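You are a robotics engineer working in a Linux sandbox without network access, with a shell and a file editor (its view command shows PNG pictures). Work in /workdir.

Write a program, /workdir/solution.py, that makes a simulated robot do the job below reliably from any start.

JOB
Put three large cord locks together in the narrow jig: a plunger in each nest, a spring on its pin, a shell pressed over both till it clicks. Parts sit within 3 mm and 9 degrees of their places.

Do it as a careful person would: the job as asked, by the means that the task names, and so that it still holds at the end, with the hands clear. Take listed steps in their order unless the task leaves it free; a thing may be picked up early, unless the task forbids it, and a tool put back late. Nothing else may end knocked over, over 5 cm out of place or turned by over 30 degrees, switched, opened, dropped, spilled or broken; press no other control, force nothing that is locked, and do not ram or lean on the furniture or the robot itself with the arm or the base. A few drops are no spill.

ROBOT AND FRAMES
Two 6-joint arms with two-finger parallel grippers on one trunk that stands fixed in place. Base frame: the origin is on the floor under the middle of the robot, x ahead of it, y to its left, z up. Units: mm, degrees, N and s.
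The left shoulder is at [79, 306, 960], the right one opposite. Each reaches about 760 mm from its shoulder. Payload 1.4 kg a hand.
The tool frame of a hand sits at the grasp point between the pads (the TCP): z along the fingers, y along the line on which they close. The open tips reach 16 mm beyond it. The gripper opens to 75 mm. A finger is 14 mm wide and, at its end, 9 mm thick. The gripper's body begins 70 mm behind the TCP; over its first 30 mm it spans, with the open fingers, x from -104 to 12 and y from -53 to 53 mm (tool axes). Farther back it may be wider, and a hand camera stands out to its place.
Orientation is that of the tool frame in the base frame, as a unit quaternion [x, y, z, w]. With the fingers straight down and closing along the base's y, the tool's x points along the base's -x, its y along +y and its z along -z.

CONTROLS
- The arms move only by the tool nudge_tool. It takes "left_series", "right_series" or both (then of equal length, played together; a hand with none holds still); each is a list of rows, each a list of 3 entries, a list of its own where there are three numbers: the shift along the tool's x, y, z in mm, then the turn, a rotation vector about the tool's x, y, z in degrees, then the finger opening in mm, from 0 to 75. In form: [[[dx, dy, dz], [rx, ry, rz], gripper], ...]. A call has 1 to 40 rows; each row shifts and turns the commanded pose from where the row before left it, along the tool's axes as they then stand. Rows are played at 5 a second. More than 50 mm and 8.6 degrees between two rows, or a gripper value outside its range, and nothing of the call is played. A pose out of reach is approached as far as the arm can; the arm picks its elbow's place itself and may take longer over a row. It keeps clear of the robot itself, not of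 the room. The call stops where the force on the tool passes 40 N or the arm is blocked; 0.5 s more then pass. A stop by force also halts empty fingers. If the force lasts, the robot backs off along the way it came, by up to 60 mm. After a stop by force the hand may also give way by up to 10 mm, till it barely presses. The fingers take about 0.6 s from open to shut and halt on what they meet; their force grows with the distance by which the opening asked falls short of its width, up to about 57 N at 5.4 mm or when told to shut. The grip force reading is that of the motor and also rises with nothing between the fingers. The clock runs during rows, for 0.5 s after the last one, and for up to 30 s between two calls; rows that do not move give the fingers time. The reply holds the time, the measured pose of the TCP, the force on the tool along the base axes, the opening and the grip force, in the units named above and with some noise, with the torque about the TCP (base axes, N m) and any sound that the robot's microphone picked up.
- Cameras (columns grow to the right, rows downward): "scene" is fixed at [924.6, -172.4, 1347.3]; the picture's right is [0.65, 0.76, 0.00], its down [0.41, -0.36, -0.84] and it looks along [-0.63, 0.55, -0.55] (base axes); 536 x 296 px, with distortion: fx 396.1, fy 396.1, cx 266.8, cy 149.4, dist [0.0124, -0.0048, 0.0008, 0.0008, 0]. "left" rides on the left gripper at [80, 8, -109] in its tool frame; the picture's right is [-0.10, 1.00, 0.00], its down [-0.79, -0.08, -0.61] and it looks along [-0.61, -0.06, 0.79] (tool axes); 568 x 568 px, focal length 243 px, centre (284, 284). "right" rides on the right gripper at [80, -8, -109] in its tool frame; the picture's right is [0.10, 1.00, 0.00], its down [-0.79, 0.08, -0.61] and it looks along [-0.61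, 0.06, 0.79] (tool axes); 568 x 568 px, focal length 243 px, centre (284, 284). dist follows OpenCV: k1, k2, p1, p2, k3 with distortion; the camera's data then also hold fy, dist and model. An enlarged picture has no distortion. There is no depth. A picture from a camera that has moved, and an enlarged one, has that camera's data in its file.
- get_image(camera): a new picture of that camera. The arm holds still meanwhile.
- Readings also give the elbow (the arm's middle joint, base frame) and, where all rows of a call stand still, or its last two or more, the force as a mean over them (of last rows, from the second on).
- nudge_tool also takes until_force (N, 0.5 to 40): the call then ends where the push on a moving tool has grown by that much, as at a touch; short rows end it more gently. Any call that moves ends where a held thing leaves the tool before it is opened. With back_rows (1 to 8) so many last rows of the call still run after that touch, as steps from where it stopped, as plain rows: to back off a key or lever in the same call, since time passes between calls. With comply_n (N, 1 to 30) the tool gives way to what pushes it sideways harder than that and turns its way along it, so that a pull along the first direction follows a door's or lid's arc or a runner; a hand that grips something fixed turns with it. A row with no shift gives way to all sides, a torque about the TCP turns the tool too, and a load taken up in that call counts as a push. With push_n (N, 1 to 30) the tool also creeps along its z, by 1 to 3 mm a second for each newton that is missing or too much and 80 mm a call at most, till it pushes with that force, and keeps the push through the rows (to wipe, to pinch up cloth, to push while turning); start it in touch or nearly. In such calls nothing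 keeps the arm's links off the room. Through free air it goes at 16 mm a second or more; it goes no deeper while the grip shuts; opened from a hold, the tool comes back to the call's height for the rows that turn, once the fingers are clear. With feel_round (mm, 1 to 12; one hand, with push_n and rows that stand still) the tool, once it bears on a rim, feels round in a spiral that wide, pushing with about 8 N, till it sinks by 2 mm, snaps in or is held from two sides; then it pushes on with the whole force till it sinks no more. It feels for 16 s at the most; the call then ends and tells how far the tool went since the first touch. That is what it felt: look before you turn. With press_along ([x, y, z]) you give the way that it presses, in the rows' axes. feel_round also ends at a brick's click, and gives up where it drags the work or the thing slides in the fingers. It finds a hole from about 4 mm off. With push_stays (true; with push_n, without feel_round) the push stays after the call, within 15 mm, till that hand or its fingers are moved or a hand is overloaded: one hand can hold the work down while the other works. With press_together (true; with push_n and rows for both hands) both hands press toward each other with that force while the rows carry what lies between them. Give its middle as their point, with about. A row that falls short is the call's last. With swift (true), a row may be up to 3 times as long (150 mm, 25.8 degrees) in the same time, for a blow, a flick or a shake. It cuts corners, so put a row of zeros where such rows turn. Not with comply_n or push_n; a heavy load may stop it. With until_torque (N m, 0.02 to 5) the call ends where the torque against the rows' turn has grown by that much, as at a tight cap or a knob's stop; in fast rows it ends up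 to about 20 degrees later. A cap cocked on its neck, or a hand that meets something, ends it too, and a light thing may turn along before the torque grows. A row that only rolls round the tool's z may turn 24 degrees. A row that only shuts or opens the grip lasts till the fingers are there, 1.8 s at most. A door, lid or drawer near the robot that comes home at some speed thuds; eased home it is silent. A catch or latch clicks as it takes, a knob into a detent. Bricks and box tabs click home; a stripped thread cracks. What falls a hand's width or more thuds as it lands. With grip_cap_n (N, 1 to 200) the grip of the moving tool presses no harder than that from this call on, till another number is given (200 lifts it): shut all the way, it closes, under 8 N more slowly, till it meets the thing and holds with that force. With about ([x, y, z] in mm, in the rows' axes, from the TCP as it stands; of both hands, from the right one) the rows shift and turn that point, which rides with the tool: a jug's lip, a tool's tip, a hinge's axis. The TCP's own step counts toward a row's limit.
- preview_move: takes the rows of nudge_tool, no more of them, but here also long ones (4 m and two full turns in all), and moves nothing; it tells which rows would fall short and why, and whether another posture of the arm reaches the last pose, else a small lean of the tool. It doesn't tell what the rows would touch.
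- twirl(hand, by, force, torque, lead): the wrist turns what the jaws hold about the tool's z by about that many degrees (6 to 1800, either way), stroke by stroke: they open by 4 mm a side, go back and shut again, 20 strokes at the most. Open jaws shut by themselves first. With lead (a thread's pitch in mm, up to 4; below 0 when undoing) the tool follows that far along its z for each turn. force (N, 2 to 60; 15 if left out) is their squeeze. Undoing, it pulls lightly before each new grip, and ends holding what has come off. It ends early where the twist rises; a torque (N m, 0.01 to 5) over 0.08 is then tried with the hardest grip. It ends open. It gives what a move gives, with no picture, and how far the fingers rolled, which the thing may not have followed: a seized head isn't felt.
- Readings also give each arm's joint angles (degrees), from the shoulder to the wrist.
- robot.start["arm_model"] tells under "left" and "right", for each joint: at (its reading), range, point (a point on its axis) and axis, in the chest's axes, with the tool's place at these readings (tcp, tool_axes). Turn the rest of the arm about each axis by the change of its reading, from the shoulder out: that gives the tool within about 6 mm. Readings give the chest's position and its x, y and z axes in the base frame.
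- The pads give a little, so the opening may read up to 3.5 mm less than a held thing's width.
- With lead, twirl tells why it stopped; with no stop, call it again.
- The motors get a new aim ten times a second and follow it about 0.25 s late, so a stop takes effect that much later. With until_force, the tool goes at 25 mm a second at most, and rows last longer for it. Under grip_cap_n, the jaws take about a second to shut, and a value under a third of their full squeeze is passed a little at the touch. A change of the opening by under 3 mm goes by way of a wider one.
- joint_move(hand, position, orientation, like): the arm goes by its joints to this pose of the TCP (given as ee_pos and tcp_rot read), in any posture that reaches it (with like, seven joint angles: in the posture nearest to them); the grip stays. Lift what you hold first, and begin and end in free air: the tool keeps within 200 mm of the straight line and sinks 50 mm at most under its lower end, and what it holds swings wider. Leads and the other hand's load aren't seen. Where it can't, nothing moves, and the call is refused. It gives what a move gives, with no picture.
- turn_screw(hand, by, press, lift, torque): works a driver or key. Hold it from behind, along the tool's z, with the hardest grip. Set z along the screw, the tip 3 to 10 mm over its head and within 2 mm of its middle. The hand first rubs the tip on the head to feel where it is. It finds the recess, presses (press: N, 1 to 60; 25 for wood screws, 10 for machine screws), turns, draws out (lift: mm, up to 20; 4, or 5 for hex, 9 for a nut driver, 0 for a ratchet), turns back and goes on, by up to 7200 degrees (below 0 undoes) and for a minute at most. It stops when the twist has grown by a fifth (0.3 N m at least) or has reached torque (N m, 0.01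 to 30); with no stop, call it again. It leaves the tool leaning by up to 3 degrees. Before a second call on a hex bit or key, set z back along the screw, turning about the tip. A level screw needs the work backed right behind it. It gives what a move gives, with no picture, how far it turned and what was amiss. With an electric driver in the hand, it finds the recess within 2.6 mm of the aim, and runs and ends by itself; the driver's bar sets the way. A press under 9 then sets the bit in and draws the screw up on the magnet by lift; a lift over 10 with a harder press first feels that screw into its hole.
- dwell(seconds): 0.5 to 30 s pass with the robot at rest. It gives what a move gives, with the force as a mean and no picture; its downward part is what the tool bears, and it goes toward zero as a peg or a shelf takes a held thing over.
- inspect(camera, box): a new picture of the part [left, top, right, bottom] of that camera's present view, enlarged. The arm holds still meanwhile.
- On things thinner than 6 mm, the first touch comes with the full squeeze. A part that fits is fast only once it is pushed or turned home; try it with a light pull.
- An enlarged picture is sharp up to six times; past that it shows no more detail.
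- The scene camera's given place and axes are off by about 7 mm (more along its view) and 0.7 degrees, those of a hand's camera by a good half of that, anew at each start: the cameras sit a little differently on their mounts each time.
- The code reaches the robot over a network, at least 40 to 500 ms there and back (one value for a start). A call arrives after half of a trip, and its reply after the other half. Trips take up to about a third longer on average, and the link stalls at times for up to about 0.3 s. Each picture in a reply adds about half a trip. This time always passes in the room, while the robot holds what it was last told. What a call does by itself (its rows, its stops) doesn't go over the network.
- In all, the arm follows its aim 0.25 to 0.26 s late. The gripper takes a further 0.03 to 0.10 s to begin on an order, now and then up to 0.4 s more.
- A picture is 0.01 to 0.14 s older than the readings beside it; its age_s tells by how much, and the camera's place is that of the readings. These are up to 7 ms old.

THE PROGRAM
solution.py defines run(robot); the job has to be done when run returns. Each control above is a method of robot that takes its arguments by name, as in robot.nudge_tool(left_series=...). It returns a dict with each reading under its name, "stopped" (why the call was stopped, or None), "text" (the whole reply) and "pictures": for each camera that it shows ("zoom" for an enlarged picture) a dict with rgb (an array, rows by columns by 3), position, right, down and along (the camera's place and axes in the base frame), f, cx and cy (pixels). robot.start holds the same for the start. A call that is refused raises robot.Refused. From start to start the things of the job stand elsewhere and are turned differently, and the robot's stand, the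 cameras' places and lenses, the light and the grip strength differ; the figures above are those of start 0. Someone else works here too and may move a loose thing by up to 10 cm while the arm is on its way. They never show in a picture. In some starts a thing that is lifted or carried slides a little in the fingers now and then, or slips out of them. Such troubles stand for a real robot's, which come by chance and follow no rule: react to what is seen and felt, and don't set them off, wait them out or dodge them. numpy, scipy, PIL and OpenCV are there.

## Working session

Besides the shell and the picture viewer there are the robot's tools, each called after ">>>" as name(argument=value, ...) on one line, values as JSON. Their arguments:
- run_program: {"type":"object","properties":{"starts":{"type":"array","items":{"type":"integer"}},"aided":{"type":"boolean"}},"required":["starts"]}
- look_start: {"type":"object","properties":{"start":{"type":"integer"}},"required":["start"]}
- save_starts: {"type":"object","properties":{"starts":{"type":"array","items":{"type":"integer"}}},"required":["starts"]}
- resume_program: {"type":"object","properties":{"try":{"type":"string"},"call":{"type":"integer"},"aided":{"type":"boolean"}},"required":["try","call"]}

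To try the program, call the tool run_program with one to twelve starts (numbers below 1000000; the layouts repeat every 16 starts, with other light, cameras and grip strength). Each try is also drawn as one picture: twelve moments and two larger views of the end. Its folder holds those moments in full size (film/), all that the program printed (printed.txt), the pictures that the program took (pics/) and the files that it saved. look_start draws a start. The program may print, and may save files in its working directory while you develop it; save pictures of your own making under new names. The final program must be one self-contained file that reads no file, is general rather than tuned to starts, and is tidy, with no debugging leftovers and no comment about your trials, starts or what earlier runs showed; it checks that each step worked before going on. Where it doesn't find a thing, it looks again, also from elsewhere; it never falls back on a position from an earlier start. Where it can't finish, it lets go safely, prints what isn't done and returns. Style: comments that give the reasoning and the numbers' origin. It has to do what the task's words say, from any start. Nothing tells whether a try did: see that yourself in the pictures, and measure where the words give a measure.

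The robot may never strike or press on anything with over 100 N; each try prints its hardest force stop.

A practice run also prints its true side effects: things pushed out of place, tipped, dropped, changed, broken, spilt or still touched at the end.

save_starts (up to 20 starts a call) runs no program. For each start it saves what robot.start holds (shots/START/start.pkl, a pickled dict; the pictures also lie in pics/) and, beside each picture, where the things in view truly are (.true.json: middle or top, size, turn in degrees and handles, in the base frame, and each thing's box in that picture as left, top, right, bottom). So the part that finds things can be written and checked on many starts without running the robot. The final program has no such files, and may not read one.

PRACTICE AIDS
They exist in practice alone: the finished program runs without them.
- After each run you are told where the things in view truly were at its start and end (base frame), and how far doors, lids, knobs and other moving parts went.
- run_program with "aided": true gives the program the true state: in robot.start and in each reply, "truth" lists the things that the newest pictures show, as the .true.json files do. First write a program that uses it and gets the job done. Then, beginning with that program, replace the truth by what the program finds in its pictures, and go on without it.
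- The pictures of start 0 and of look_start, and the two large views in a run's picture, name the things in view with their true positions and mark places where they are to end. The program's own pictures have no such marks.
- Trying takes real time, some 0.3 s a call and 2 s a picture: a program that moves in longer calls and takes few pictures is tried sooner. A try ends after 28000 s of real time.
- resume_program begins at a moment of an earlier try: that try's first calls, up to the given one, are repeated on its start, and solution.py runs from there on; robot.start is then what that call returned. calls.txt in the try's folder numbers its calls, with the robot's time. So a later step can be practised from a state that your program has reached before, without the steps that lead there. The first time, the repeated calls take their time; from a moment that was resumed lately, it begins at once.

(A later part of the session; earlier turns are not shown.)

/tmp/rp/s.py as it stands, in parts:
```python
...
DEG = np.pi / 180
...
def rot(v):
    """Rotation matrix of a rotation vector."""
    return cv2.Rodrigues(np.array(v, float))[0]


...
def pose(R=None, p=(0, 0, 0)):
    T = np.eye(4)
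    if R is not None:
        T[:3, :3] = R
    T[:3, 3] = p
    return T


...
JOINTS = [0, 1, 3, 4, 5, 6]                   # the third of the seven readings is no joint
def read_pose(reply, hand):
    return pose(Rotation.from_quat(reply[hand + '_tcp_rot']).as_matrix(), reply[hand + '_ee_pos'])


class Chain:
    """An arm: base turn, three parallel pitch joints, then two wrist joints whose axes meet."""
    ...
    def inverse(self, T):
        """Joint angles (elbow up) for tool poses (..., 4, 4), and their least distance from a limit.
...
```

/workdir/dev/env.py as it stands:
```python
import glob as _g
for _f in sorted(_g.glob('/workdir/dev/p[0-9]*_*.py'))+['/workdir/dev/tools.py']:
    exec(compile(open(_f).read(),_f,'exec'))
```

>>> run_program(starts=[0,32])

```text
start 0: the program ran to its end; ended at 163 s after 186 calls; force stops 0; side effects: none; picture: runs/008_start0/film.png
truly, at the start (base frame, mm): large lock plunger middle [222.0, 362.0, 752.0], turned -124.0 degrees; large lock plunger middle [480.0, 336.0, 761.0], turned -63.0 degrees; large lock plunger middle [681.0, 369.0, 752.0], turned 119.0 degrees; large lock shell middle [612.0, 408.0, 754.0], turned -77.0 degrees; large lock shell middle [380.0, 417.0, 754.0], turned 70.0 degrees; large lock shell middle [412.0, 207.0, 754.0], turned 105.0 degrees; lock parts board middle [462.0, 328.0, 756.0], turned 0.0 degrees; leaflet middle [455.0, 608.0, 873.0], turned -2.0 degrees; buckle socket half middle [113.0, 328.0, 746.0], turned 2.0 degrees; buckle prong half middle [115.0, 234.0, 746.0], turned -8.0 degrees
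truly, at the end (base frame, mm): large lock plunger middle [222.0, 362.0, 752.0], turned -124.0 degrees; large lock plunger middle [480.0, 336.0, 761.0], turned -63.0 degrees; large lock plunger middle [681.0, 369.0, 752.0], turned 119.0 degrees; large lock spring middle [431.0, 408.0, 748.0], turned 160.0 degrees; large lock shell middle [612.0, 408.0, 754.0], turned -77.0 degrees; large lock shell middle [380.0, 417.0, 754.0], turned 70.0 degrees; large lock shell middle [412.0, 207.0, 754.0], turned 105.0 degrees; lock parts board middle [462.0, 328.0, 756.0], turned 0.0 degrees; leaflet middle [455.0, 608.0, 873.0], turned -2.0 degrees; buckle prong half middle [115.0, 234.0, 746.0], turned -8.0 degrees; buckle socket half middle [113.0, 328.0, 746.0], turned 2.0 degrees; first sideboard drawer middle [935.0, 522.0, 914.0], slid to 0.0 (shut 0.0, open 300.0)
truly, parts that move: first sideboard drawer slides from 0 (shut) to 300 (open) mm: 0 at the start, 0 to 0 on the way, 0 at the end
6 -1.97 -2.12 -2.19 -2.24 -2.37 -2.43 -2.48 -2.55 -2.63 -2.6  -2.52 -1.15 -1.05]
joint 1 rows 1 lag0 0.21
 aim  [-0.12 -0.24 -0.36 -0.48 -0.6  -0.72 -0.84 -0.96 -1.08 -1.2  -1.32 -1.2  -1.08 -0.96 -0.84 -0.72 -0.6  -0.48 -0.36 -0.24 -0.12  0.    0.12  0.24]
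 read [ 0.03 -0.    0.01 -0.02 -0.03 -0.3  -0.34 -0.31 -0.29 -0.69 -0.81 -0.8  -0.83 -0.8  -0.66 -0.58 -0.57 -0.49 -0.45 -0.48 -0.18 -0.12 -0.09 -0.02]
 others [0.06 0.21 0.22 0.05 0.04]
joint 1 rows 1 lag0 0.47
 aim  [-0.5 -1.  -1.5 -2.  -1.5 -1.  -0.5  0. ]
 read [ 0.04 -0.13 -0.72 -1.16 -1.04 -0.64 -0.24  0.  ]
 others [0.04 0.2  0.09 0.04 0.04]
joint 1 rows 4 lag0 0.47
 aim  [-0.5 -1.  -1.5 -2.  -1.5 -1.  -0.5  0. ]
 read [ 0.03 -0.19 -0.64 -1.24 -1.19 -0.95 -0.65  0.11]
 others [0.06 0.18 0.12 0.05 0.06]
joint 2 rows 1 lag0 -0.31
 aim  [-0.12 -0.24 -0.36 -0.48 -0.6  -0.72 -0.84 -0.96 -1.08 -1.2  -1.32 -1.2  -1.08 -0.96 -0.84 -0.72 -0.6  -0.48 -0.36 -0.24 -0.12  0.    0.12  0.24]
 read [-0.16 -0.3  -0.88 -1.03 -1.13 -1.25 -1.09 -1.08 -1.3  -1.48 -1.62 -1.69 -1.69 -1.09 -1.23 -0.8  -0.59 -0.66 -0.54 -0.37 -0.23 -0.06 -0.06  0.22]
 others [0.06 0.06 0.11 0.05 0.06]
joint 2 rows 1 lag0 -0.29
 aim  [-0.5 -1.  -1.5 -2.  -1.5 -1.  -0.5  0. ]
 read [-0.46 -1.07 -1.33 -1.98 -1.94 -1.17 -0.79 -0.17]
 others [0.07 0.04 0.11 0.06 0.03]
joint 2 rows 4 lag0 -0.12
 aim  [-0.5 -1.  -1.5 -2.  -1.5 -1.  -0.5  0. ]
 read [-0.58 -1.29 -1.37 -1.91 -1.24 -0.89 -0.41 -0.28]
 others [0.05 0.05 0.12 0.04 0.04]
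joint 3 rows 1 lag0 0.05
 aim  [-0.12 -0.24 -0.36 -0.48 -0.6  -0.72 -0.84 -0.96 -1.08 -1.2  -1.32 -1.2  -1.08 -0.96 -0.84 -0.72 -0.6  -0.48 -0.36 -0.24 -0.12  0.    0.12  0.24]
 read [-0.01 -0.04  0.06  0.04  0.02 -0.05 -0.39 -0.33 -0.33 -0.61 -0.63 -0.64 -0.59 -0.75 -0.75 -0.79 -0.78 -0.84 -0.86 -0.6  -0.68 -0.53 -0.56 -0.28]
 others [0.06 0.05 0.21 0.06 0.04]
joint 3 rows 1 lag0 0.57
 aim  [-0.5 -1.  -1.5 -2.  -1.5 -1.  -0.5  0. ]
 read [ 0.25  0.13 -0.31 -0.67 -0.92 -0.65 -0.52 -0.1 ]
 others [0.07 0.04 0.1  0.08 0.05]
joint 3 rows 4 lag0 0.67
 aim  [-0.5 -1.  -1.5 -2.  -1.5 -1.  -0.5  0. ]
 read [-0.06  0.03 -0.66 -0.67 -0.93 -0.79 -0.52  0.03]
 others [0.08 0.04 0.16 0.05 0.03]
joint 4 rows 1 lag0 -0.2
 aim  [-0.15 -0.3  -0.45 -0.6  -0.75 -0.9  -1.05 -1.2  -1.35 -1.5  -1.35 -1.2  -1.05 -0.9  -0.75 -0.6  -0.45 -0.3  -0.15  0.    0.15  0.3 ]
 read [ 0.01 -0.12 -0.12 -0.09 -0.64 -0.6  -0.61 -0.81 -0.8  -1.17 -1.33 -1.33 -1.32 -1.33 -1.13 -1.15 -1.15 -1.23 -0.59 -0.58 -0.61 -0.47]
 others [0.06 0.04 0.12 0.12 0.05]

start 32: the program ran to its end; ended at 175 s after 186 calls; force stops 0; side effects: none; picture: runs/008_start32/film.png
truly, at the start (base frame, mm): large lock plunger middle [222.0, 362.0, 752.0], turned -124.0 degrees; large lock plunger middle [480.0, 336.0, 761.0], turned -63.0 degrees; large lock plunger middle [681.0, 369.0, 752.0], turned 119.0 degrees; large lock shell middle [612.0, 408.0, 754.0], turned -77.0 degrees; large lock shell middle [380.0, 417.0, 754.0], turned 70.0 degrees; large lock shell middle [412.0, 207.0, 754.0], turned 105.0 degrees; buckle socket half middle [113.0, 328.0, 746.0], turned 2.0 degrees; lock parts board middle [462.0, 328.0, 756.0], turned 0.0 degrees; buckle prong half middle [115.0, 234.0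, 746.0], turned -8.0 degrees; leaflet middle [455.0, 608.0, 873.0], turned -2.0 degrees
truly, at the end (base frame, mm): large lock plunger middle [222.0, 362.0, 752.0], turned -124.0 degrees; large lock plunger middle [480.0, 336.0, 761.0], turned -63.0 degrees; large lock plunger middle [681.0, 369.0, 752.0], turned 119.0 degrees; large lock shell middle [612.0, 408.0, 754.0], turned -77.0 degrees; large lock shell middle [380.0, 417.0, 754.0], turned 70.0 degrees; large lock shell middle [412.0, 207.0, 754.0], turned 105.0 degrees; lock parts board middle [462.0, 328.0, 756.0], turned 0.0 degrees; leaflet middle [455.0, 608.0, 873.0], turned -2.0 degrees; buckle prong half middle [115.0, 234.0, 746.0], turned -8.0 degrees; buckle socket half middle [113.0, 328.0, 746.0], turned 2.0 degrees; first sideboard drawer middle [935.0, 522.0, 914.0], slid to 0.0 (shut 0.0, open 300.0)
truly, parts that move: first sideboard drawer slides from 0 (shut) to 300 (open) mm: 0 at the start, 0 to 0 on the way, 0 at the end
25 -2.65 -2.7  -2.73 -2.74 -2.89 -2.98 -2.84 -1.7  -1.77 -1.73 -1.68 -1.62 -1.14]
joint 1 rows 1 lag0 -0.0
 aim  [-0.12 -0.24 -0.36 -0.48 -0.6  -0.72 -0.84 -0.96 -1.08 -1.2  -1.32 -1.2  -1.08 -0.96 -0.84 -0.72 -0.6  -0.48 -0.36 -0.24 -0.12  0.    0.12  0.24]
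 read [-0.03 -0.08 -0.06 -0.05 -0.12 -0.24 -0.41 -0.7  -0.68 -0.74 -1.06 -1.13 -1.11 -1.   -1.   -1.01 -0.89 -0.75 -0.81 -0.68 -0.5  -0.24 -0.23 -0.01]
 others [0.07 0.19 0.19 0.06 0.05]
joint 1 rows 1 lag0 0.25
 aim  [-0.5 -1.  -1.5 -2.  -1.5 -1.  -0.5  0. ]
 read [-0.08 -0.4  -0.89 -1.17 -1.15 -1.05 -0.56 -0.  ]
 others [0.05 0.19 0.08 0.05 0.02]
joint 1 rows 4 lag0 0.25
 aim  [-0.5 -1.  -1.5 -2.  -1.5 -1.  -0.5  0. ]
 read [-0.06 -0.4  -0.76 -1.5  -1.51 -1.15 -0.52 -0.14]
 others [0.1  0.25 0.13 0.08 0.05]
joint 2 rows 1 lag0 -0.25
 aim  [-0.12 -0.24 -0.36 -0.48 -0.6  -0.72 -0.84 -0.96 -1.08 -1.2  -1.32 -1.2  -1.08 -0.96 -0.84 -0.72 -0.6  -0.48 -0.36 -0.24 -0.12  0.    0.12  0.24]
 read [-0.25 -0.25 -0.43 -1.01 -0.63 -0.78 -1.05 -1.2  -1.35 -1.62 -1.65 -1.33 -1.15 -1.12 -1.02 -1.01 -0.73 -0.75 -0.77 -0.31 -0.26 -0.19 -0.1   0.16]
 others [0.05 0.06 0.08 0.07 0.06]
joint 2 rows 1 lag0 -0.17
 aim  [-0.5 -1.  -1.5 -2.  -1.5 -1.  -0.5  0. ]
 read [-0.58 -1.25 -1.77 -2.34 -2.18 -1.43 -0.99 -0.58]
 others [0.04 0.03 0.07 0.04 0.04]
joint 2 rows 4 lag0 0.42
 aim  [-0.5 -1.  -1.5 -2.  -1.5 -1.  -0.5  0. ]
 read [-0.1  -0.74 -0.89 -1.24 -1.11 -0.38  0.19  0.79]
 others [0.03 0.07 0.12 0.03 0.04]
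joint 3 rows 1 lag0 0.22
 aim  [-0.12 -0.24 -0.36 -0.48 -0.6  -0.72 -0.84 -0.96 -1.08 -1.2  -1.32 -1.2  -1.08 -0.96 -0.84 -0.72 -0.6  -0.48 -0.36 -0.24 -0.12  0.    0.12  0.24]
 read [ 0.06  0.1   0.37  0.15  0.14  0.13  0.   -0.21 -0.29 -0.46 -0.42 -0.43 -0.56 -0.54 -0.49 -0.49 -0.58 -0.61 -0.54 -0.51 -0.39 -0.41 -0.25 -0.34]
 others [0.06 0.05 0.2  0.06 0.04]
joint 3 rows 1 lag0 0.8
 aim  [-0.5 -1.  -1.5 -2.  -1.5 -1.  -0.5  0. ]
 read [ 0.02  0.01 -0.13 -0.61 -0.66 -0.56 -0.4   0.46]
 others [0.05 0.02 0.08 0.04 0.07]
joint 3 rows 4 lag0 0.34
 aim  [-0.5 -1.  -1.5 -2.  -1.5 -1.  -0.5  0. ]
 read [ 0.07 -0.18 -0.36 -0.98 -1.39 -1.11 -0.98 -0.04]
 others [0.05 0.03 0.2  0.04 0.04]
joint 4 rows 1 lag0 -0.08
 aim  [-0.15 -0.3  -0.45 -0.6  -0.75 -0.9  -1.05 -1.2  -1.35 -1.5  -1.35 -1.2  -1.05 -0.9  -0.75 -0.6  -0.45 -0.3  -0.15  0.    0.15  0.3 ]
 read [-0.05 -0.05 -0.16 -0.18 -0.52 -0.51 -0.51 -0.77 -0.91 -0.86 -0.87 -0.91 -1.03 -0.96 -0.96 -0.96 -0.8  -0.81 -0.81 -0.8  -0.26 -0.12]
 others [0.06 0.03 0.09 0.08 0.04]
```

```bash
cd /workdir; ls runs; cat runs/008*/printed.txt
```

```text
002_start0
003_start16
004_start0
005_start6
006_start0
007_start0
008_start0
008_start32
0.9527577280687014
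joint 0 rows 1 lag0 0.02
 aim  [ 0.08  0.16  0.24  0.32  0.4   0.48  0.56  0.64  0.72  0.64  0.56  0.48  0.4   0.32  0.24  0.16  0.08  0.   -0.08 -0.16 -0.24]
 read [ 0.05  0.05  0.13  0.25  0.42  0.36  0.37  0.48  0.48  0.5   0.51  0.36  0.27  0.24  0.22  0.19  0.26  0.16  0.16 -0.01 -0.02]
 others [0.07 0.09 0.09 0.1  0.06]
 true [ 0.   -0.08 -0.09 -0.22 -0.84 -1.33 -1.46 -1.86 -1.97 -2.12 -2.19 -2.24 -2.37 -2.43 -2.48 -2.55 -2.63 -2.6  -2.52 -1.15 -1.05]
joint 1 rows 1 lag0 0.21
 aim  [-0.12 -0.24 -0.36 -0.48 -0.6  -0.72 -0.84 -0.96 -1.08 -1.2  -1.32 -1.2  -1.08 -0.96 -0.84 -0.72 -0.6  -0.48 -0.36 -0.24 -0.12  0.    0.12  0.24]
 read [ 0.03 -0.    0.01 -0.02 -0.03 -0.3  -0.34 -0.31 -0.29 -0.69 -0.81 -0.8  -0.83 -0.8  -0.66 -0.58 -0.57 -0.49 -0.45 -0.48 -0.18 -0.12 -0.09 -0.02]
 others [0.06 0.21 0.22 0.05 0.04]
joint 1 rows 1 lag0 0.47
 aim  [-0.5 -1.  -1.5 -2.  -1.5 -1.  -0.5  0. ]
 read [ 0.04 -0.13 -0.72 -1.16 -1.04 -0.64 -0.24  0.  ]
 others [0.04 0.2  0.09 0.04 0.04]
joint 1 rows 4 lag0 0.47
 aim  [-0.5 -1.  -1.5 -2.  -1.5 -1.  -0.5  0. ]
 read [ 0.03 -0.19 -0.64 -1.24 -1.19 -0.95 -0.65  0.11]
 others [0.06 0.18 0.12 0.05 0.06]
joint 2 rows 1 lag0 -0.31
 aim  [-0.12 -0.24 -0.36 -0.48 -0.6  -0.72 -0.84 -0.96 -1.08 -1.2  -1.32 -1.2  -1.08 -0.96 -0.84 -0.72 -0.6  -0.48 -0.36 -0.24 -0.12  0.    0.12  0.24]
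 read [-0.16 -0.3  -0.88 -1.03 -1.13 -1.25 -1.09 -1.08 -1.3  -1.48 -1.62 -1.69 -1.69 -1.09 -1.23 -0.8  -0.59 -0.66 -0.54 -0.37 -0.23 -0.06 -0.06  0.22]
 others [0.06 0.06 0.11 0.05 0.06]
joint 2 rows 1 lag0 -0.29
 aim  [-0.5 -1.  -1.5 -2.  -1.5 -1.  -0.5  0. ]
 read [-0.46 -1.07 -1.33 -1.98 -1.94 -1.17 -0.79 -0.17]
 others [0.07 0.04 0.11 0.06 0.03]
joint 2 rows 4 lag0 -0.12
 aim  [-0.5 -1.  -1.5 -2.  -1.5 -1.  -0.5  0. ]
 read [-0.58 -1.29 -1.37 -1.91 -1.24 -0.89 -0.41 -0.28]
 others [0.05 0.05 0.12 0.04 0.04]
joint 3 rows 1 lag0 0.05
 aim  [-0.12 -0.24 -0.36 -0.48 -0.6  -0.72 -0.84 -0.96 -1.08 -1.2  -1.32 -1.2  -1.08 -0.96 -0.84 -0.72 -0.6  -0.48 -0.36 -0.24 -0.12  0.    0.12  0.24]
 read [-0.01 -0.04  0.06  0.04  0.02 -0.05 -0.39 -0.33 -0.33 -0.61 -0.63 -0.64 -0.59 -0.75 -0.75 -0.79 -0.78 -0.84 -0.86 -0.6  -0.68 -0.53 -0.56 -0.28]
 others [0.06 0.05 0.21 0.06 0.04]
joint 3 rows 1 lag0 0.57
 aim  [-0.5 -1.  -1.5 -2.  -1.5 -1.  -0.5  0. ]
 read [ 0.25  0.13 -0.31 -0.67 -0.92 -0.65 -0.52 -0.1 ]
 others [0.07 0.04 0.1  0.08 0.05]
joint 3 rows 4 lag0 0.67
 aim  [-0.5 -1.  -1.5 -2.  -1.5 -1.  -0.5  0. ]
 read [-0.06  0.03 -0.66 -0.67 -0.93 -0.79 -0.52  0.03]
 others [0.08 0.04 0.16 0.05 0.03]
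joint 4 rows 1 lag0 -0.2
 aim  [-0.15 -0.3  -0.45 -0.6  -0.75 -0.9  -1.05 -1.2  -1.35 -1.5  -1.35 -1.2  -1.05 -0.9  -0.75 -0.6  -0.45 -0.3  -0.15  0.    0.15  0.3 ]
 read [ 0.01 -0.12 -0.12 -0.09 -0.64 -0.6  -0.61 -0.81 -0.8  -1.17 -1.33 -1.33 -1.32 -1.33 -1.13 -1.15 -1.15 -1.23 -0.59 -0.58 -0.61 -0.47]
 others [0.06 0.04 0.12 0.12 0.05]
0.9558572393338252
joint 0 rows 1 lag0 -0.05
 aim  [ 0.08  0.16  0.24  0.32  0.4   0.48  0.56  0.64  0.72  0.64  0.56  0.48  0.4   0.32  0.24  0.16  0.08  0.   -0.08 -0.16 -0.24]
 read [ 0.01  0.11  0.23  0.16  0.22  0.3   0.28  0.46  0.41  0.46  0.29  0.29  0.24  0.18  0.1   0.01  0.1   0.04 -0.01 -0.02 -0.09]
 others [0.13 0.18 0.07 0.18 0.08]
 true [ 0.    0.01 -0.06 -0.54 -0.66 -0.7  -0.77 -2.25 -2.65 -2.7  -2.73 -2.74 -2.89 -2.98 -2.84 -1.7  -1.77 -1.73 -1.68 -1.62 -1.14]
joint 1 rows 1 lag0 -0.0
 aim  [-0.12 -0.24 -0.36 -0.48 -0.6  -0.72 -0.84 -0.96 -1.08 -1.2  -1.32 -1.2  -1.08 -0.96 -0.84 -0.72 -0.6  -0.48 -0.36 -0.24 -0.12  0.    0.12  0.24]
 read [-0.03 -0.08 -0.06 -0.05 -0.12 -0.24 -0.41 -0.7  -0.68 -0.74 -1.06 -1.13 -1.11 -1.   -1.   -1.01 -0.89 -0.75 -0.81 -0.68 -0.5  -0.24 -0.23 -0.01]
 others [0.07 0.19 0.19 0.06 0.05]
joint 1 rows 1 lag0 0.25
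 aim  [-0.5 -1.  -1.5 -2.  -1.5 -1.  -0.5  0. ]
 read [-0.08 -0.4  -0.89 -1.17 -1.15 -1.05 -0.56 -0.  ]
 others [0.05 0.19 0.08 0.05 0.02]
joint 1 rows 4 lag0 0.25
 aim  [-0.5 -1.  -1.5 -2.  -1.5 -1.  -0.5  0. ]
 read [-0.06 -0.4  -0.76 -1.5  -1.51 -1.15 -0.52 -0.14]
 others [0.1  0.25 0.13 0.08 0.05]
joint 2 rows 1 lag0 -0.25
 aim  [-0.12 -0.24 -0.36 -0.48 -0.6  -0.72 -0.84 -0.96 -1.08 -1.2  -1.32 -1.2  -1.08 -0.96 -0.84 -0.72 -0.6  -0.48 -0.36 -0.24 -0.12  0.    0.12  0.24]
 read [-0.25 -0.25 -0.43 -1.01 -0.63 -0.78 -1.05 -1.2  -1.35 -1.62 -1.65 -1.33 -1.15 -1.12 -1.02 -1.01 -0.73 -0.75 -0.77 -0.31 -0.26 -0.19 -0.1   0.16]
 others [0.05 0.06 0.08 0.07 0.06]
joint 2 rows 1 lag0 -0.17
 aim  [-0.5 -1.  -1.5 -2.  -1.5 -1.  -0.5  0. ]
 read [-0.58 -1.25 -1.77 -2.34 -2.18 -1.43 -0.99 -0.58]
 others [0.04 0.03 0.07 0.04 0.04]
joint 2 rows 4 lag0 0.42
 aim  [-0.5 -1.  -1.5 -2.  -1.5 -1.  -0.5  0. ]
 read [-0.1  -0.74 -0.89 -1.24 -1.11 -0.38  0.19  0.79]
 others [0.03 0.07 0.12 0.03 0.04]
joint 3 rows 1 lag0 0.22
 aim  [-0.12 -0.24 -0.36 -0.48 -0.6  -0.72 -0.84 -0.96 -1.08 -1.2  -1.32 -1.2  -1.08 -0.96 -0.84 -0.72 -0.6  -0.48 -0.36 -0.24 -0.12  0.    0.12  0.24]
 read [ 0.06  0.1   0.37  0.15  0.14  0.13  0.   -0.21 -0.29 -0.46 -0.42 -0.43 -0.56 -0.54 -0.49 -0.49 -0.58 -0.61 -0.54 -0.51 -0.39 -0.41 -0.25 -0.34]
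 others [0.06 0.05 0.2  0.06 0.04]
joint 3 rows 1 lag0 0.8
 aim  [-0.5 -1.  -1.5 -2.  -1.5 -1.  -0.5  0. ]
 read [ 0.02  0.01 -0.13 -0.61 -0.66 -0.56 -0.4   0.46]
 others [0.05 0.02 0.08 0.04 0.07]
joint 3 rows 4 lag0 0.34
 aim  [-0.5 -1.  -1.5 -2.  -1.5 -1.  -0.5  0. ]
 read [ 0.07 -0.18 -0.36 -0.98 -1.39 -1.11 -0.98 -0.04]
 others [0.05 0.03 0.2  0.04 0.04]
joint 4 rows 1 lag0 -0.08
 aim  [-0.15 -0.3  -0.45 -0.6  -0.75 -0.9  -1.05 -1.2  -1.35 -1.5  -1.35 -1.2  -1.05 -0.9  -0.75 -0.6  -0.45 -0.3  -0.15  0.    0.15  0.3 ]
 read [-0.05 -0.05 -0.16 -0.18 -0.52 -0.51 -0.51 -0.77 -0.91 -0.86 -0.87 -0.91 -1.03 -0.96 -0.96 -0.96 -0.8  -0.81 -0.81 -0.8  -0.26 -0.12]
 others [0.06 0.03 0.09 0.08 0.04]
```

```bash
cd /workdir/dev; cat >> tools.py <<'EOF'
def loadrec(run):
    f=open(glob.glob(f'/workdir/runs/{run}*/rec.pkl')[0],'rb'); st=pickle.load(f); L=[]
    try:
        while True: L.append(pickle.load(f))
    except EOFError: pass
    return st,L
EOF
cat > t14.py <<'EOF'
from env import *
st,L=loadrec('008_start32'); ch=Chain(st,'left'); A=read_pose(st,'left'); q0=None
for i,(nm,k,r) in enumerate(L):
    if nm!='nudge_tool': continue
    for a,b,c in k['left_series']: A=A@pose(rot(np.array(b)*DEG),a)
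    q=np.array(r['left_joint angles'])[JOINTS]; qa=ch.inverse(A)[0]/DEG
    if q0 is None: q0=q; qa0=qa; p0=np.array(r['left_ee_pos']); A0=A[:3,3]
    if 44<i<140: print(i,(qa-qa0).round(2),(q-q0).round(1),(A[:3,3]-A0).round(1),(r['left_ee_pos']-p0).round(1),r['left_ft_force'])
EOF
python t14.py
```

```text
45 [-0.24 -0.24  0.   -0.    0.   -0.  ] [-0.3  0.3 -0.1 -0.4 -0.6 -0.1] [-0.1  2.1  1.9] [ 1.3  2.  -1.3] [2.6, 0.5, -0.4]
46 [-0.24 -0.36  0.   -0.    0.   -0.  ] [-0.3  0.3 -0.2 -0.4 -0.6 -0.1] [0.2 2.2 2.8] [ 1.6  1.6 -1. ] [-0.8, -0.4, -2.1]
47 [-0.24 -0.48  0.   -0.    0.   -0.  ] [-0.3  0.2 -0.2 -0.4 -0.6 -0.1] [0.4 2.3 3.8] [ 1.6  2.  -0.8] [0.9, 0.7, -2.9]
48 [-0.24 -0.6   0.   -0.    0.   -0.  ] [-0.3  0.2 -0.4 -0.4 -0.6 -0.1] [0.7 2.4 4.8] [3.  1.7 0.3] [-0.3, -0.5, -2.5]
49 [-0.24 -0.72  0.   -0.    0.   -0.  ] [-0.3  0.1 -0.4 -0.4 -0.6 -0.1] [1.  2.5 5.7] [2.9 2.2 1. ] [3.2, 1.6, -1.8]
50 [-0.24 -0.84  0.   -0.    0.   -0.  ] [-0.3 -0.1 -0.3 -0.4 -0.6 -0.1] [1.2 2.6 6.7] [3.4 2.4 2.6] [4.8, 2.4, -2.3]
51 [-0.24 -0.96  0.   -0.    0.   -0.  ] [-0.3 -0.3 -0.2 -0.4 -0.6 -0.1] [1.5 2.7 7.6] [3.3 2.1 4.1] [5.4, 2.2, -1.3]
52 [-0.24 -1.08  0.   -0.    0.   -0.  ] [-0.3 -0.3 -0.2 -0.4 -0.6 -0.1] [1.8 2.8 8.6] [3.1 2.4 4. ] [0.6, 0.8, -2.8]
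53 [-0.24 -1.2   0.   -0.    0.   -0.  ] [-0.4 -0.3 -0.3 -0.4 -0.6 -0.1] [2.  2.9 9.5] [3.3 2.8 4.3] [0.3, -0.7, -3.6]
54 [-0.24 -1.32  0.   -0.    0.   -0.  ] [-0.2 -0.7  0.  -0.6 -0.5 -0.1] [ 2.3  3.  10.5] [3.7 1.9 6.2] [6.3, 3.0, -1.9]
55 [-0.24 -1.2   0.   -0.    0.   -0.  ] [-0.1 -0.7  0.  -0.7 -0.5 -0.1] [2.  2.9 9.5] [4.1 1.4 6.2] [-2.6, -1.8, -1.8]
56 [-0.24 -1.08  0.   -0.    0.   -0.  ] [-0.2 -0.7  0.  -0.7 -0.5 -0.1] [1.8 2.8 8.6] [4.1 1.6 6.1] [-0.5, -0.2, 0.7]
57 [-0.24 -0.96  0.   -0.    0.   -0.  ] [-0.2 -0.6  0.  -0.6 -0.5 -0.1] [1.5 2.7 7.6] [4.  1.9 5.9] [-4.9, -1.9, 0.0]
58 [-0.24 -0.84  0.   -0.    0.   -0.  ] [-0.3 -0.6 -0.2 -0.6 -0.5 -0.1] [1.2 2.6 6.7] [4.4 2.1 5.9] [-6.3, -2.6, 0.6]
59 [-0.24 -0.72  0.   -0.    0.   -0.  ] [-0.2 -0.6 -0.1 -0.7 -0.5 -0.1] [1.  2.5 5.7] [4.4 1.6 5.7] [-1.1, 0.4, 2.0]
60 [-0.24 -0.6   0.   -0.    0.   -0.  ] [-0.2 -0.5  0.  -0.7 -0.5 -0.1] [0.7 2.4 4.8] [3.5 1.4 4.5] [-0.8, 0.8, 3.4]
61 [-0.24 -0.48  0.   -0.    0.   -0.  ] [-0.3 -0.4  0.  -0.6 -0.5 -0.1] [0.4 2.3 3.8] [3.  1.9 3.6] [-4.0, -2.4, 2.1]
62 [-0.24 -0.36  0.   -0.    0.   -0.  ] [-0.3 -0.4  0.2 -0.7 -0.5 -0.1] [0.2 2.2 2.8] [2.  1.3 2.6] [1.7, 0.7, 3.2]
63 [-0.24 -0.24  0.   -0.    0.   -0.  ] [-0.3 -0.3  0.2 -0.7 -0.5 -0.1] [-0.1  2.1  1.9] [1.7 1.7 2. ] [-4.9, -2.0, 2.9]
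64 [-0.24 -0.12  0.   -0.    0.   -0.  ] [-0.2 -0.1  0.1 -0.7 -0.5 -0.1] [-0.4  2.   0.9] [1.9 0.9 0.9] [-4.8, -2.2, 1.1]
65 [-0.24 -0.    0.   -0.    0.   -0.  ] [-0.3  0.2 -0.1 -0.6 -0.5 -0.1] [-0.7  1.9 -0. ] [ 2.1  2.1 -0.4] [-6.0, -2.5, 0.6]
66 [-0.24  0.12  0.   -0.    0.   -0.  ] [-0.2  0.2 -0.1 -0.7 -0.5 -0.1] [-1.   1.8 -1. ] [ 2.2  1.2 -0.3] [-1.4, -1.9, 2.4]
67 [-0.24  0.24  0.   -0.    0.   -0.  ] [-0.3  0.3 -0.1 -0.7 -0.5 -0.1] [-1.2  1.7 -1.9] [ 2.1  1.4 -1.5] [-1.5, -0.9, 1.8]
68 [-0.24 -0.26  0.   -0.    0.   -0.  ] [-0.2  0.3 -0.1 -0.7 -0.5 -0.1] [-0.1  2.1  2.1] [ 2.7  1.3 -0.7] [4.6, 2.3, -1.4]
69 [-0.24 -0.76  0.   -0.    0.   -0.  ] [-0.4  0.  -0.3 -0.6 -0.6 -0.1] [1.1 2.6 6. ] [4.  2.7 2.3] [2.6, 1.0, -2.5]
70 [-0.24 -1.26  0.   -0.    0.   -0.  ] [-0.3 -0.5 -0.3 -0.7 -0.6 -0.1] [ 2.2  3.  10. ] [5.  3.1 6.1] [5.0, 3.1, -1.8]
71 [-0.24 -1.76  0.   -0.    0.   -0.  ] [-0.3 -0.8 -0.6 -0.7 -0.6 -0.1] [ 3.2  3.4 14. ] [7.2 3.6 9.7] [0.6, 0.3, -3.6]
72 [-0.24 -1.26  0.   -0.    0.   -0.  ] [-0.2 -0.7 -0.2 -0.7 -0.5 -0.1] [ 2.2  3.  10. ] [5.4 2.2 7.7] [4.4, 2.2, -0.3]
73 [-0.24 -0.76  0.   -0.    0.   -0.  ] [-0.2 -0.7  0.  -0.7 -0.5 -0.1] [1.1 2.6 6. ] [4.1 1.6 5.9] [1.6, 0.2, 1.5]
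74 [-0.24 -0.26  0.   -0.    0.   -0.  ] [-0.3 -0.1  0.  -0.7 -0.6 -0.1] [-0.1  2.1  2.1] [2.5 1.8 1.6] [-5.6, -3.2, 1.3]
75 [-0.24  0.24  0.   -0.    0.   -0.  ] [-0.4  0.4  0.  -0.7 -0.6 -0.1] [-1.2  1.7 -1.9] [ 1.2  1.7 -2.3] [-5.6, -2.7, 1.0]
76 [-0.24 -0.26  0.   -0.    0.   -0.  ] [-0.1  0.3 -0.2 -0.7 -0.5 -0.1] [-0.1  2.1  2.1] [ 3.1  0.8 -0.8] [1.1, 0.2, -1.0]
77 [-0.24 -0.76  0.   -0.    0.   -0.  ] [-0.4  0.   0.  -0.7 -0.6 -0.1] [1.1 2.6 6. ] [2.3 2.3 0.8] [1.4, -0.3, -3.6]
78 [-0.24 -1.26  0.   -0.    0.   -0.  ] [-0.3 -0.4 -0.2 -0.7 -0.6 -0.1] [ 2.2  3.  10. ] [4.9 2.8 5.4] [6.1, 2.4, -1.4]
79 [-0.24 -1.76  0.   -0.    0.   -0.  ] [-0.3 -1.1 -0.1 -0.7 -0.6 -0.1] [ 3.2  3.4 14. ] [ 5.3  3.2 10. ] [5.7, 2.7, -1.6]
80 [-0.24 -1.26  0.   -0.    0.   -0.  ] [-0.2 -1.1  0.5 -0.9 -0.5 -0.1] [ 2.2  3.  10. ] [3.  1.2 7. ] [1.4, 0.6, -0.7]
81 [-0.24 -0.76  0.   -0.    0.   -0.  ] [-0.3 -0.8  0.1 -0.9 -0.5 -0.1] [1.1 2.6 6. ] [4.2 2.2 6.6] [-0.3, -0.5, 2.6]
82 [-0.24 -0.26  0.   -0.    0.   -0.  ] [-0.4 -0.2  0.1 -0.9 -0.6 -0.1] [-0.1  2.1  2.1] [2.7 2.6 2.1] [-2.5, -1.9, 2.1]
83 [-0.24  0.24  0.   -0.    0.   -0.  ] [-0.3  0.2  0.1 -0.9 -0.6 -0.1] [-1.2  1.7 -1.9] [ 2.   1.9 -1.5] [0.6, 0.0, 2.2]
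84 [-0.24  0.24 -0.12 -0.    0.   -0.  ] [-0.3  0.3 -0.1 -0.8 -0.6 -0.1] [-0.5  1.9 -1.3] [ 2.7  1.9 -1.1] [-5.3, -2.8, 0.3]
85 [-0.24  0.24 -0.24 -0.    0.   -0.  ] [-0.3  0.3 -0.1 -0.8 -0.6 -0.1] [ 0.2  2.2 -0.7] [ 2.7  1.9 -1.1] [-5.6, -3.1, 1.4]
86 [-0.24  0.24 -0.36 -0.    0.   -0.  ] [-0.3  0.3 -0.3 -0.8 -0.6 -0.1] [ 0.8  2.5 -0.1] [ 4.1  2.6 -0.2] [-6.2, -2.3, 0.6]
87 [-0.24  0.24 -0.48 -0.    0.   -0.  ] [-0.3  0.5 -0.9 -0.8 -0.6 -0.1] [1.5 2.7 0.6] [6.8 3.6 1.6] [-6.0, -2.6, 1.6]
88 [-0.24  0.24 -0.6  -0.    0.   -0.  ] [-0.3  0.4 -0.5 -0.8 -0.6 -0.1] [2.2 3.  1.2] [ 4.1  2.7 -0.3] [2.9, 1.5, 0.2]
89 [-0.24  0.24 -0.72 -0.    0.   -0.  ] [-0.3  0.5 -0.6 -0.8 -0.6 -0.1] [2.9 3.3 1.8] [5.2 2.5 0.2] [-4.4, -1.7, -0.7]
90 [-0.24  0.24 -0.84 -0.    0.   -0.  ] [-0.3  0.5 -0.8 -0.8 -0.6 -0.1] [3.6 3.5 2.4] [6.4 3.2 1.5] [-4.8, -2.6, -0.3]
91 [-0.24  0.24 -0.96 -0.    0.   -0.  ] [-0.3  0.5 -1.  -0.8 -0.6 -0.1] [4.3 3.8 3.1] [7.1 3.8 2.4] [-3.8, -2.1, -0.8]
92 [-0.24  0.24 -1.08 -0.    0.   -0.  ] [-0.3  0.5 -1.1 -0.8 -0.6 -0.1] [5.  4.1 3.7] [8.  4.5 2.9] [-5.6, -2.4, 0.0]
93 [-0.24  0.24 -1.2  -0.    0.   -0.  ] [-0.3  0.5 -1.4 -0.8 -0.6 -0.1] [5.7 4.3 4.3] [9.5 5.1 4.1] [-5.6, -2.1, 0.0]
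94 [-0.24  0.24 -1.32 -0.    0.   -0.  ] [-0.3  0.5 -1.4 -0.8 -0.6 -0.1] [6.3 4.6 5. ] [9.6 4.9 4.4] [-0.6, -0.7, 0.6]
95 [-0.24  0.24 -1.2  -0.    0.   -0.  ] [-0.2  0.5 -1.2 -0.8 -0.5 -0.1] [5.7 4.3 4.3] [8.6 3.6 3.7] [3.4, 1.6, -0.1]
96 [-0.24  0.24 -1.08 -0.    0.   -0.  ] [-0.3  0.5 -1.1 -0.8 -0.6 -0.1] [5.  4.1 3.7] [8.  4.1 2.9] [2.8, 1.2, 1.0]
97 [-0.24  0.24 -0.96 -0.    0.   -0.  ] [-0.3  0.5 -1.  -0.8 -0.6 -0.1] [4.3 3.8 3.1] [7.5 3.7 2.4] [2.0, 1.3, 1.0]
98 [-0.24  0.24 -0.84 -0.    0.   -0.  ] [-0.2  0.4 -0.8 -0.8 -0.5 -0.1] [3.6 3.5 2.4] [6.7 2.7 1.7] [2.4, 0.8, 0.5]
99 [-0.24  0.24 -0.72 -0.    0.   -0.  ] [-0.2  0.5 -0.9 -0.8 -0.6 -0.1] [2.9 3.3 1.8] [6.7 2.7 1.5] [-0.1, 0.2, 0.9]
100 [-0.24  0.24 -0.6  -0.    0.   -0.  ] [-0.3  0.5 -0.7 -0.8 -0.6 -0.1] [2.2 3.  1.2] [5.4 2.9 0.7] [-0.3, -0.4, 1.1]
101 [-0.24  0.24 -0.48 -0.    0.   -0.  ] [-0.3  0.5 -0.6 -0.8 -0.6 -0.1] [1.5 2.7 0.6] [5.2 2.6 0.4] [2.0, 1.1, 1.1]
102 [-0.24  0.24 -0.36 -0.    0.   -0.  ] [-0.2  0.5 -0.5 -0.8 -0.6 -0.1] [ 0.8  2.5 -0.1] [ 4.9  2.2 -0.2] [2.4, 1.5, 0.6]
103 [-0.24  0.24 -0.24 -0.    0.   -0.  ] [-0.3  0.5 -0.1 -0.8 -0.6 -0.1] [ 0.2  2.2 -0.7] [ 2.6  2.  -1.9] [-0.2, -1.1, -0.9]
104 [-0.24  0.24 -0.12 -0.    0.   -0.  ] [-0.2  0.5 -0.2 -0.8 -0.5 -0.1] [-0.5  1.9 -1.3] [ 2.9  1.  -2.2] [-3.0, -0.2, -1.1]
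105 [-0.24  0.24  0.   -0.    0.   -0.  ] [-0.3  0.5  0.  -0.8 -0.6 -0.1] [-1.2  1.7 -1.9] [ 1.9  1.5 -2.7] [2.5, 0.2, 0.4]
106 [-0.24  0.24  0.12 -0.    0.   -0.  ] [-0.3  0.5  0.1 -0.8 -0.6 -0.1] [-1.9  1.4 -2.5] [ 1.1  1.1 -3.6] [0.1, -0.3, 0.5]
107 [-0.24  0.24  0.24 -0.    0.   -0.  ] [-0.3  0.5  0.3 -0.8 -0.6 -0.1] [-2.6  1.1 -3.1] [ 0.4  0.6 -4.2] [1.9, 0.9, 0.6]
108 [-0.24  0.24 -0.26 -0.    0.   -0.  ] [-0.1  0.5 -0.3 -0.8 -0.5 -0.1] [ 0.3  2.2 -0.6] [ 3.4  0.8 -1.7] [-4.8, -1.2, 0.5]
109 [-0.24  0.24 -0.76 -0.    0.   -0.  ] [-0.2  0.5 -0.9 -0.8 -0.5 -0.1] [3.1 3.4 2. ] [7.  2.6 1.5] [0.2, 0.0, -0.2]
110 [-0.24  0.24 -1.26 -0.    0.   -0.  ] [-0.1  0.5 -1.5 -0.7 -0.5 -0.1] [6.  4.5 4.7] [10.2  3.3  4.2] [-2.6, -1.1, 0.2]
111 [-0.24  0.24 -1.76 -0.    0.   -0.  ] [-0.2  0.5 -2.  -0.7 -0.5 -0.1] [8.8 5.6 7.3] [13.   4.8  6.9] [-1.4, -1.1, 1.1]
112 [-0.24  0.24 -1.26 -0.    0.   -0.  ] [-0.2  0.5 -1.8 -0.7 -0.5 -0.1] [6.  4.5 4.7] [11.8  4.2  6. ] [-0.3, 0.3, 2.0]
113 [-0.24  0.24 -0.76 -0.    0.   -0.  ] [-0.2  0.5 -1.1 -0.7 -0.5 -0.1] [3.1 3.4 2. ] [7.7 3.  2.3] [1.7, 0.3, 1.1]
114 [-0.24  0.24 -0.26 -0.    0.   -0.  ] [-0.2  0.5 -0.6 -0.7 -0.5 -0.1] [ 0.3  2.2 -0.6] [ 5.2  1.9 -0.1] [0.5, 0.0, 1.2]
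115 [-0.24  0.24  0.24 -0.    0.   -0.  ] [-0.2  0.5 -0.1 -0.7 -0.5 -0.1] [-2.6  1.1 -3.1] [ 2.2  1.2 -2.8] [1.1, -0.3, 1.5]
116 [-0.24  0.24 -0.26 -0.    0.   -0.  ] [-0.2  0.5 -0.5 -0.7 -0.5 -0.1] [ 0.3  2.2 -0.6] [ 4.3  1.8 -0.9] [-3.9, -1.4, 1.3]
117 [-0.24  0.24 -0.76 -0.    0.   -0.  ] [-0.3  0.5 -0.9 -0.7 -0.6 -0.1] [3.1 3.4 2. ] [6.6 3.3 1. ] [-1.9, -0.6, 0.6]
118 [-0.24  0.24 -1.26 -0.    0.   -0.  ] [-0.2  0.5 -1.4 -0.7 -0.6 -0.1] [6.  4.5 4.7] [9.  3.9 3.4] [-2.6, -0.9, 0.4]
119 [-0.24  0.24 -1.76 -0.    0.   -0.  ] [-0.3  0.5 -1.5 -0.7 -0.6 -0.1] [8.8 5.6 7.3] [9.7 4.8 4.3] [-2.0, 0.1, -0.4]
120 [-0.24  0.24 -1.26 -0.    0.   -0.  ] [-0.3  0.5 -1.3 -0.9 -0.6 -0.1] [6.  4.5 4.7] [9.6 4.5 3.6] [-2.5, -1.6, 0.4]
121 [-0.24  0.24 -0.76 -0.    0.   -0.  ] [-0.3  0.5 -0.7 -0.9 -0.6 -0.1] [3.1 3.4 2. ] [5.7 2.8 0.6] [4.3, 1.9, 0.0]
122 [-0.24  0.24 -0.26 -0.    0.   -0.  ] [-0.3  0.5 -0.1 -0.9 -0.6 -0.1] [ 0.3  2.2 -0.6] [ 2.6  1.7 -2.5] [1.3, -0.2, 1.2]
123 [-0.24  0.24  0.24 -0.    0.   -0.  ] [-0.3  0.5  0.3 -0.9 -0.6 -0.1] [-2.6  1.1 -3.1] [-0.2  0.6 -4.6] [2.6, 1.2, 0.0]
124 [-0.24  0.24  0.24 -0.12  0.   -0.  ] [-0.3  0.5  0.3 -0.9 -0.6 -0.1] [-2.2  1.3 -3. ] [ 0.1  0.7 -4.5] [-3.5, -1.7, -0.4]
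125 [-0.24  0.24  0.24 -0.24  0.   -0.  ] [-0.3  0.5  0.3 -0.9 -0.6 -0.1] [-1.7  1.5 -2.8] [ 0.2  0.8 -4.4] [-3.2, -0.8, 0.5]
126 [-0.24  0.24  0.24 -0.36  0.   -0.  ] [-0.3  0.5  0.  -0.9 -0.6 -0.1] [-1.3  1.6 -2.7] [ 2.   1.4 -3.3] [-6.0, -2.6, -0.5]
127 [-0.24  0.24  0.24 -0.48  0.   -0.  ] [-0.3  0.6  0.  -0.9 -0.6 -0.1] [-0.8  1.8 -2.5] [ 2.1  1.5 -3.3] [-4.5, -2.0, 0.4]
128 [-0.24  0.24  0.24 -0.6   0.   -0.  ] [-0.2  0.6 -0.3 -0.9 -0.6 -0.1] [-0.4  2.  -2.4] [ 3.8  1.7 -2.1] [-3.0, -0.5, 0.3]
129 [-0.24  0.24  0.24 -0.72  0.   -0.  ] [-0.2  0.6 -0.3 -0.9 -0.6 -0.1] [ 0.1  2.2 -2.2] [ 3.8  1.6 -2.1] [-1.7, -1.0, 0.8]
130 [-0.24  0.24  0.24 -0.84  0.   -0.  ] [-0.2  0.6  0.  -1.  -0.5 -0.1] [ 0.5  2.3 -2. ] [ 2.8  1.2 -3. ] [1.8, 0.7, 0.9]
131 [-0.24  0.24  0.24 -0.96  0.   -0.  ] [-0.1  0.6  0.  -1.2 -0.5 -0.1] [ 1.   2.5 -1.9] [ 3.3  0.9 -3. ] [1.0, 1.9, 1.1]
132 [-0.24  0.24  0.24 -1.08  0.   -0.  ] [-0.1  0.6 -0.2 -1.1 -0.5 -0.1] [ 1.4  2.7 -1.7] [ 4.2  0.9 -3. ] [-6.2, -1.7, 1.5]
133 [-0.24  0.24  0.24 -1.2   0.   -0.  ] [-0.3  0.6  0.  -1.5 -0.6 -0.1] [ 1.9  2.9 -1.5] [ 4.   2.1 -2.9] [3.8, 1.0, 0.9]
134 [-0.24  0.24  0.24 -1.32  0.   -0.  ] [-0.3  0.6  0.  -1.5 -0.6 -0.1] [ 2.3  3.  -1.4] [ 4.1  2.5 -2.9] [1.3, 0.5, 1.7]
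135 [-0.24  0.24  0.24 -1.2   0.   -0.  ] [-0.3  0.6  0.  -1.5 -0.6 -0.1] [ 1.9  2.9 -1.5] [ 4.   2.4 -2.9] [0.5, -0.6, 0.8]
136 [-0.24  0.24  0.24 -1.08  0.   -0.  ] [-0.3  0.6  0.2 -1.6 -0.6 -0.1] [ 1.4  2.7 -1.7] [ 3.7  2.2 -3.3] [2.1, 1.6, 1.6]
137 [-0.24  0.24  0.24 -0.96  0.   -0.  ] [-0.2  0.6  0.  -1.6 -0.6 -0.1] [ 1.   2.5 -1.9] [ 4.7  2.  -2.8] [-5.5, -2.2, 1.1]
138 [-0.24  0.24  0.24 -0.84  0.   -0.  ] [-0.2  0.6 -0.1 -1.6 -0.6 -0.1] [ 0.5  2.3 -2. ] [ 4.9  2.1 -2.7] [-4.4, -2.6, 0.4]
139 [-0.24  0.24  0.24 -0.72  0.   -0.  ] [-0.2  0.6 -0.1 -1.6 -0.6 -0.1] [ 0.1  2.2 -2.2] [ 4.9  2.1 -2.7] [-5.1, -2.2, 1.1]
```

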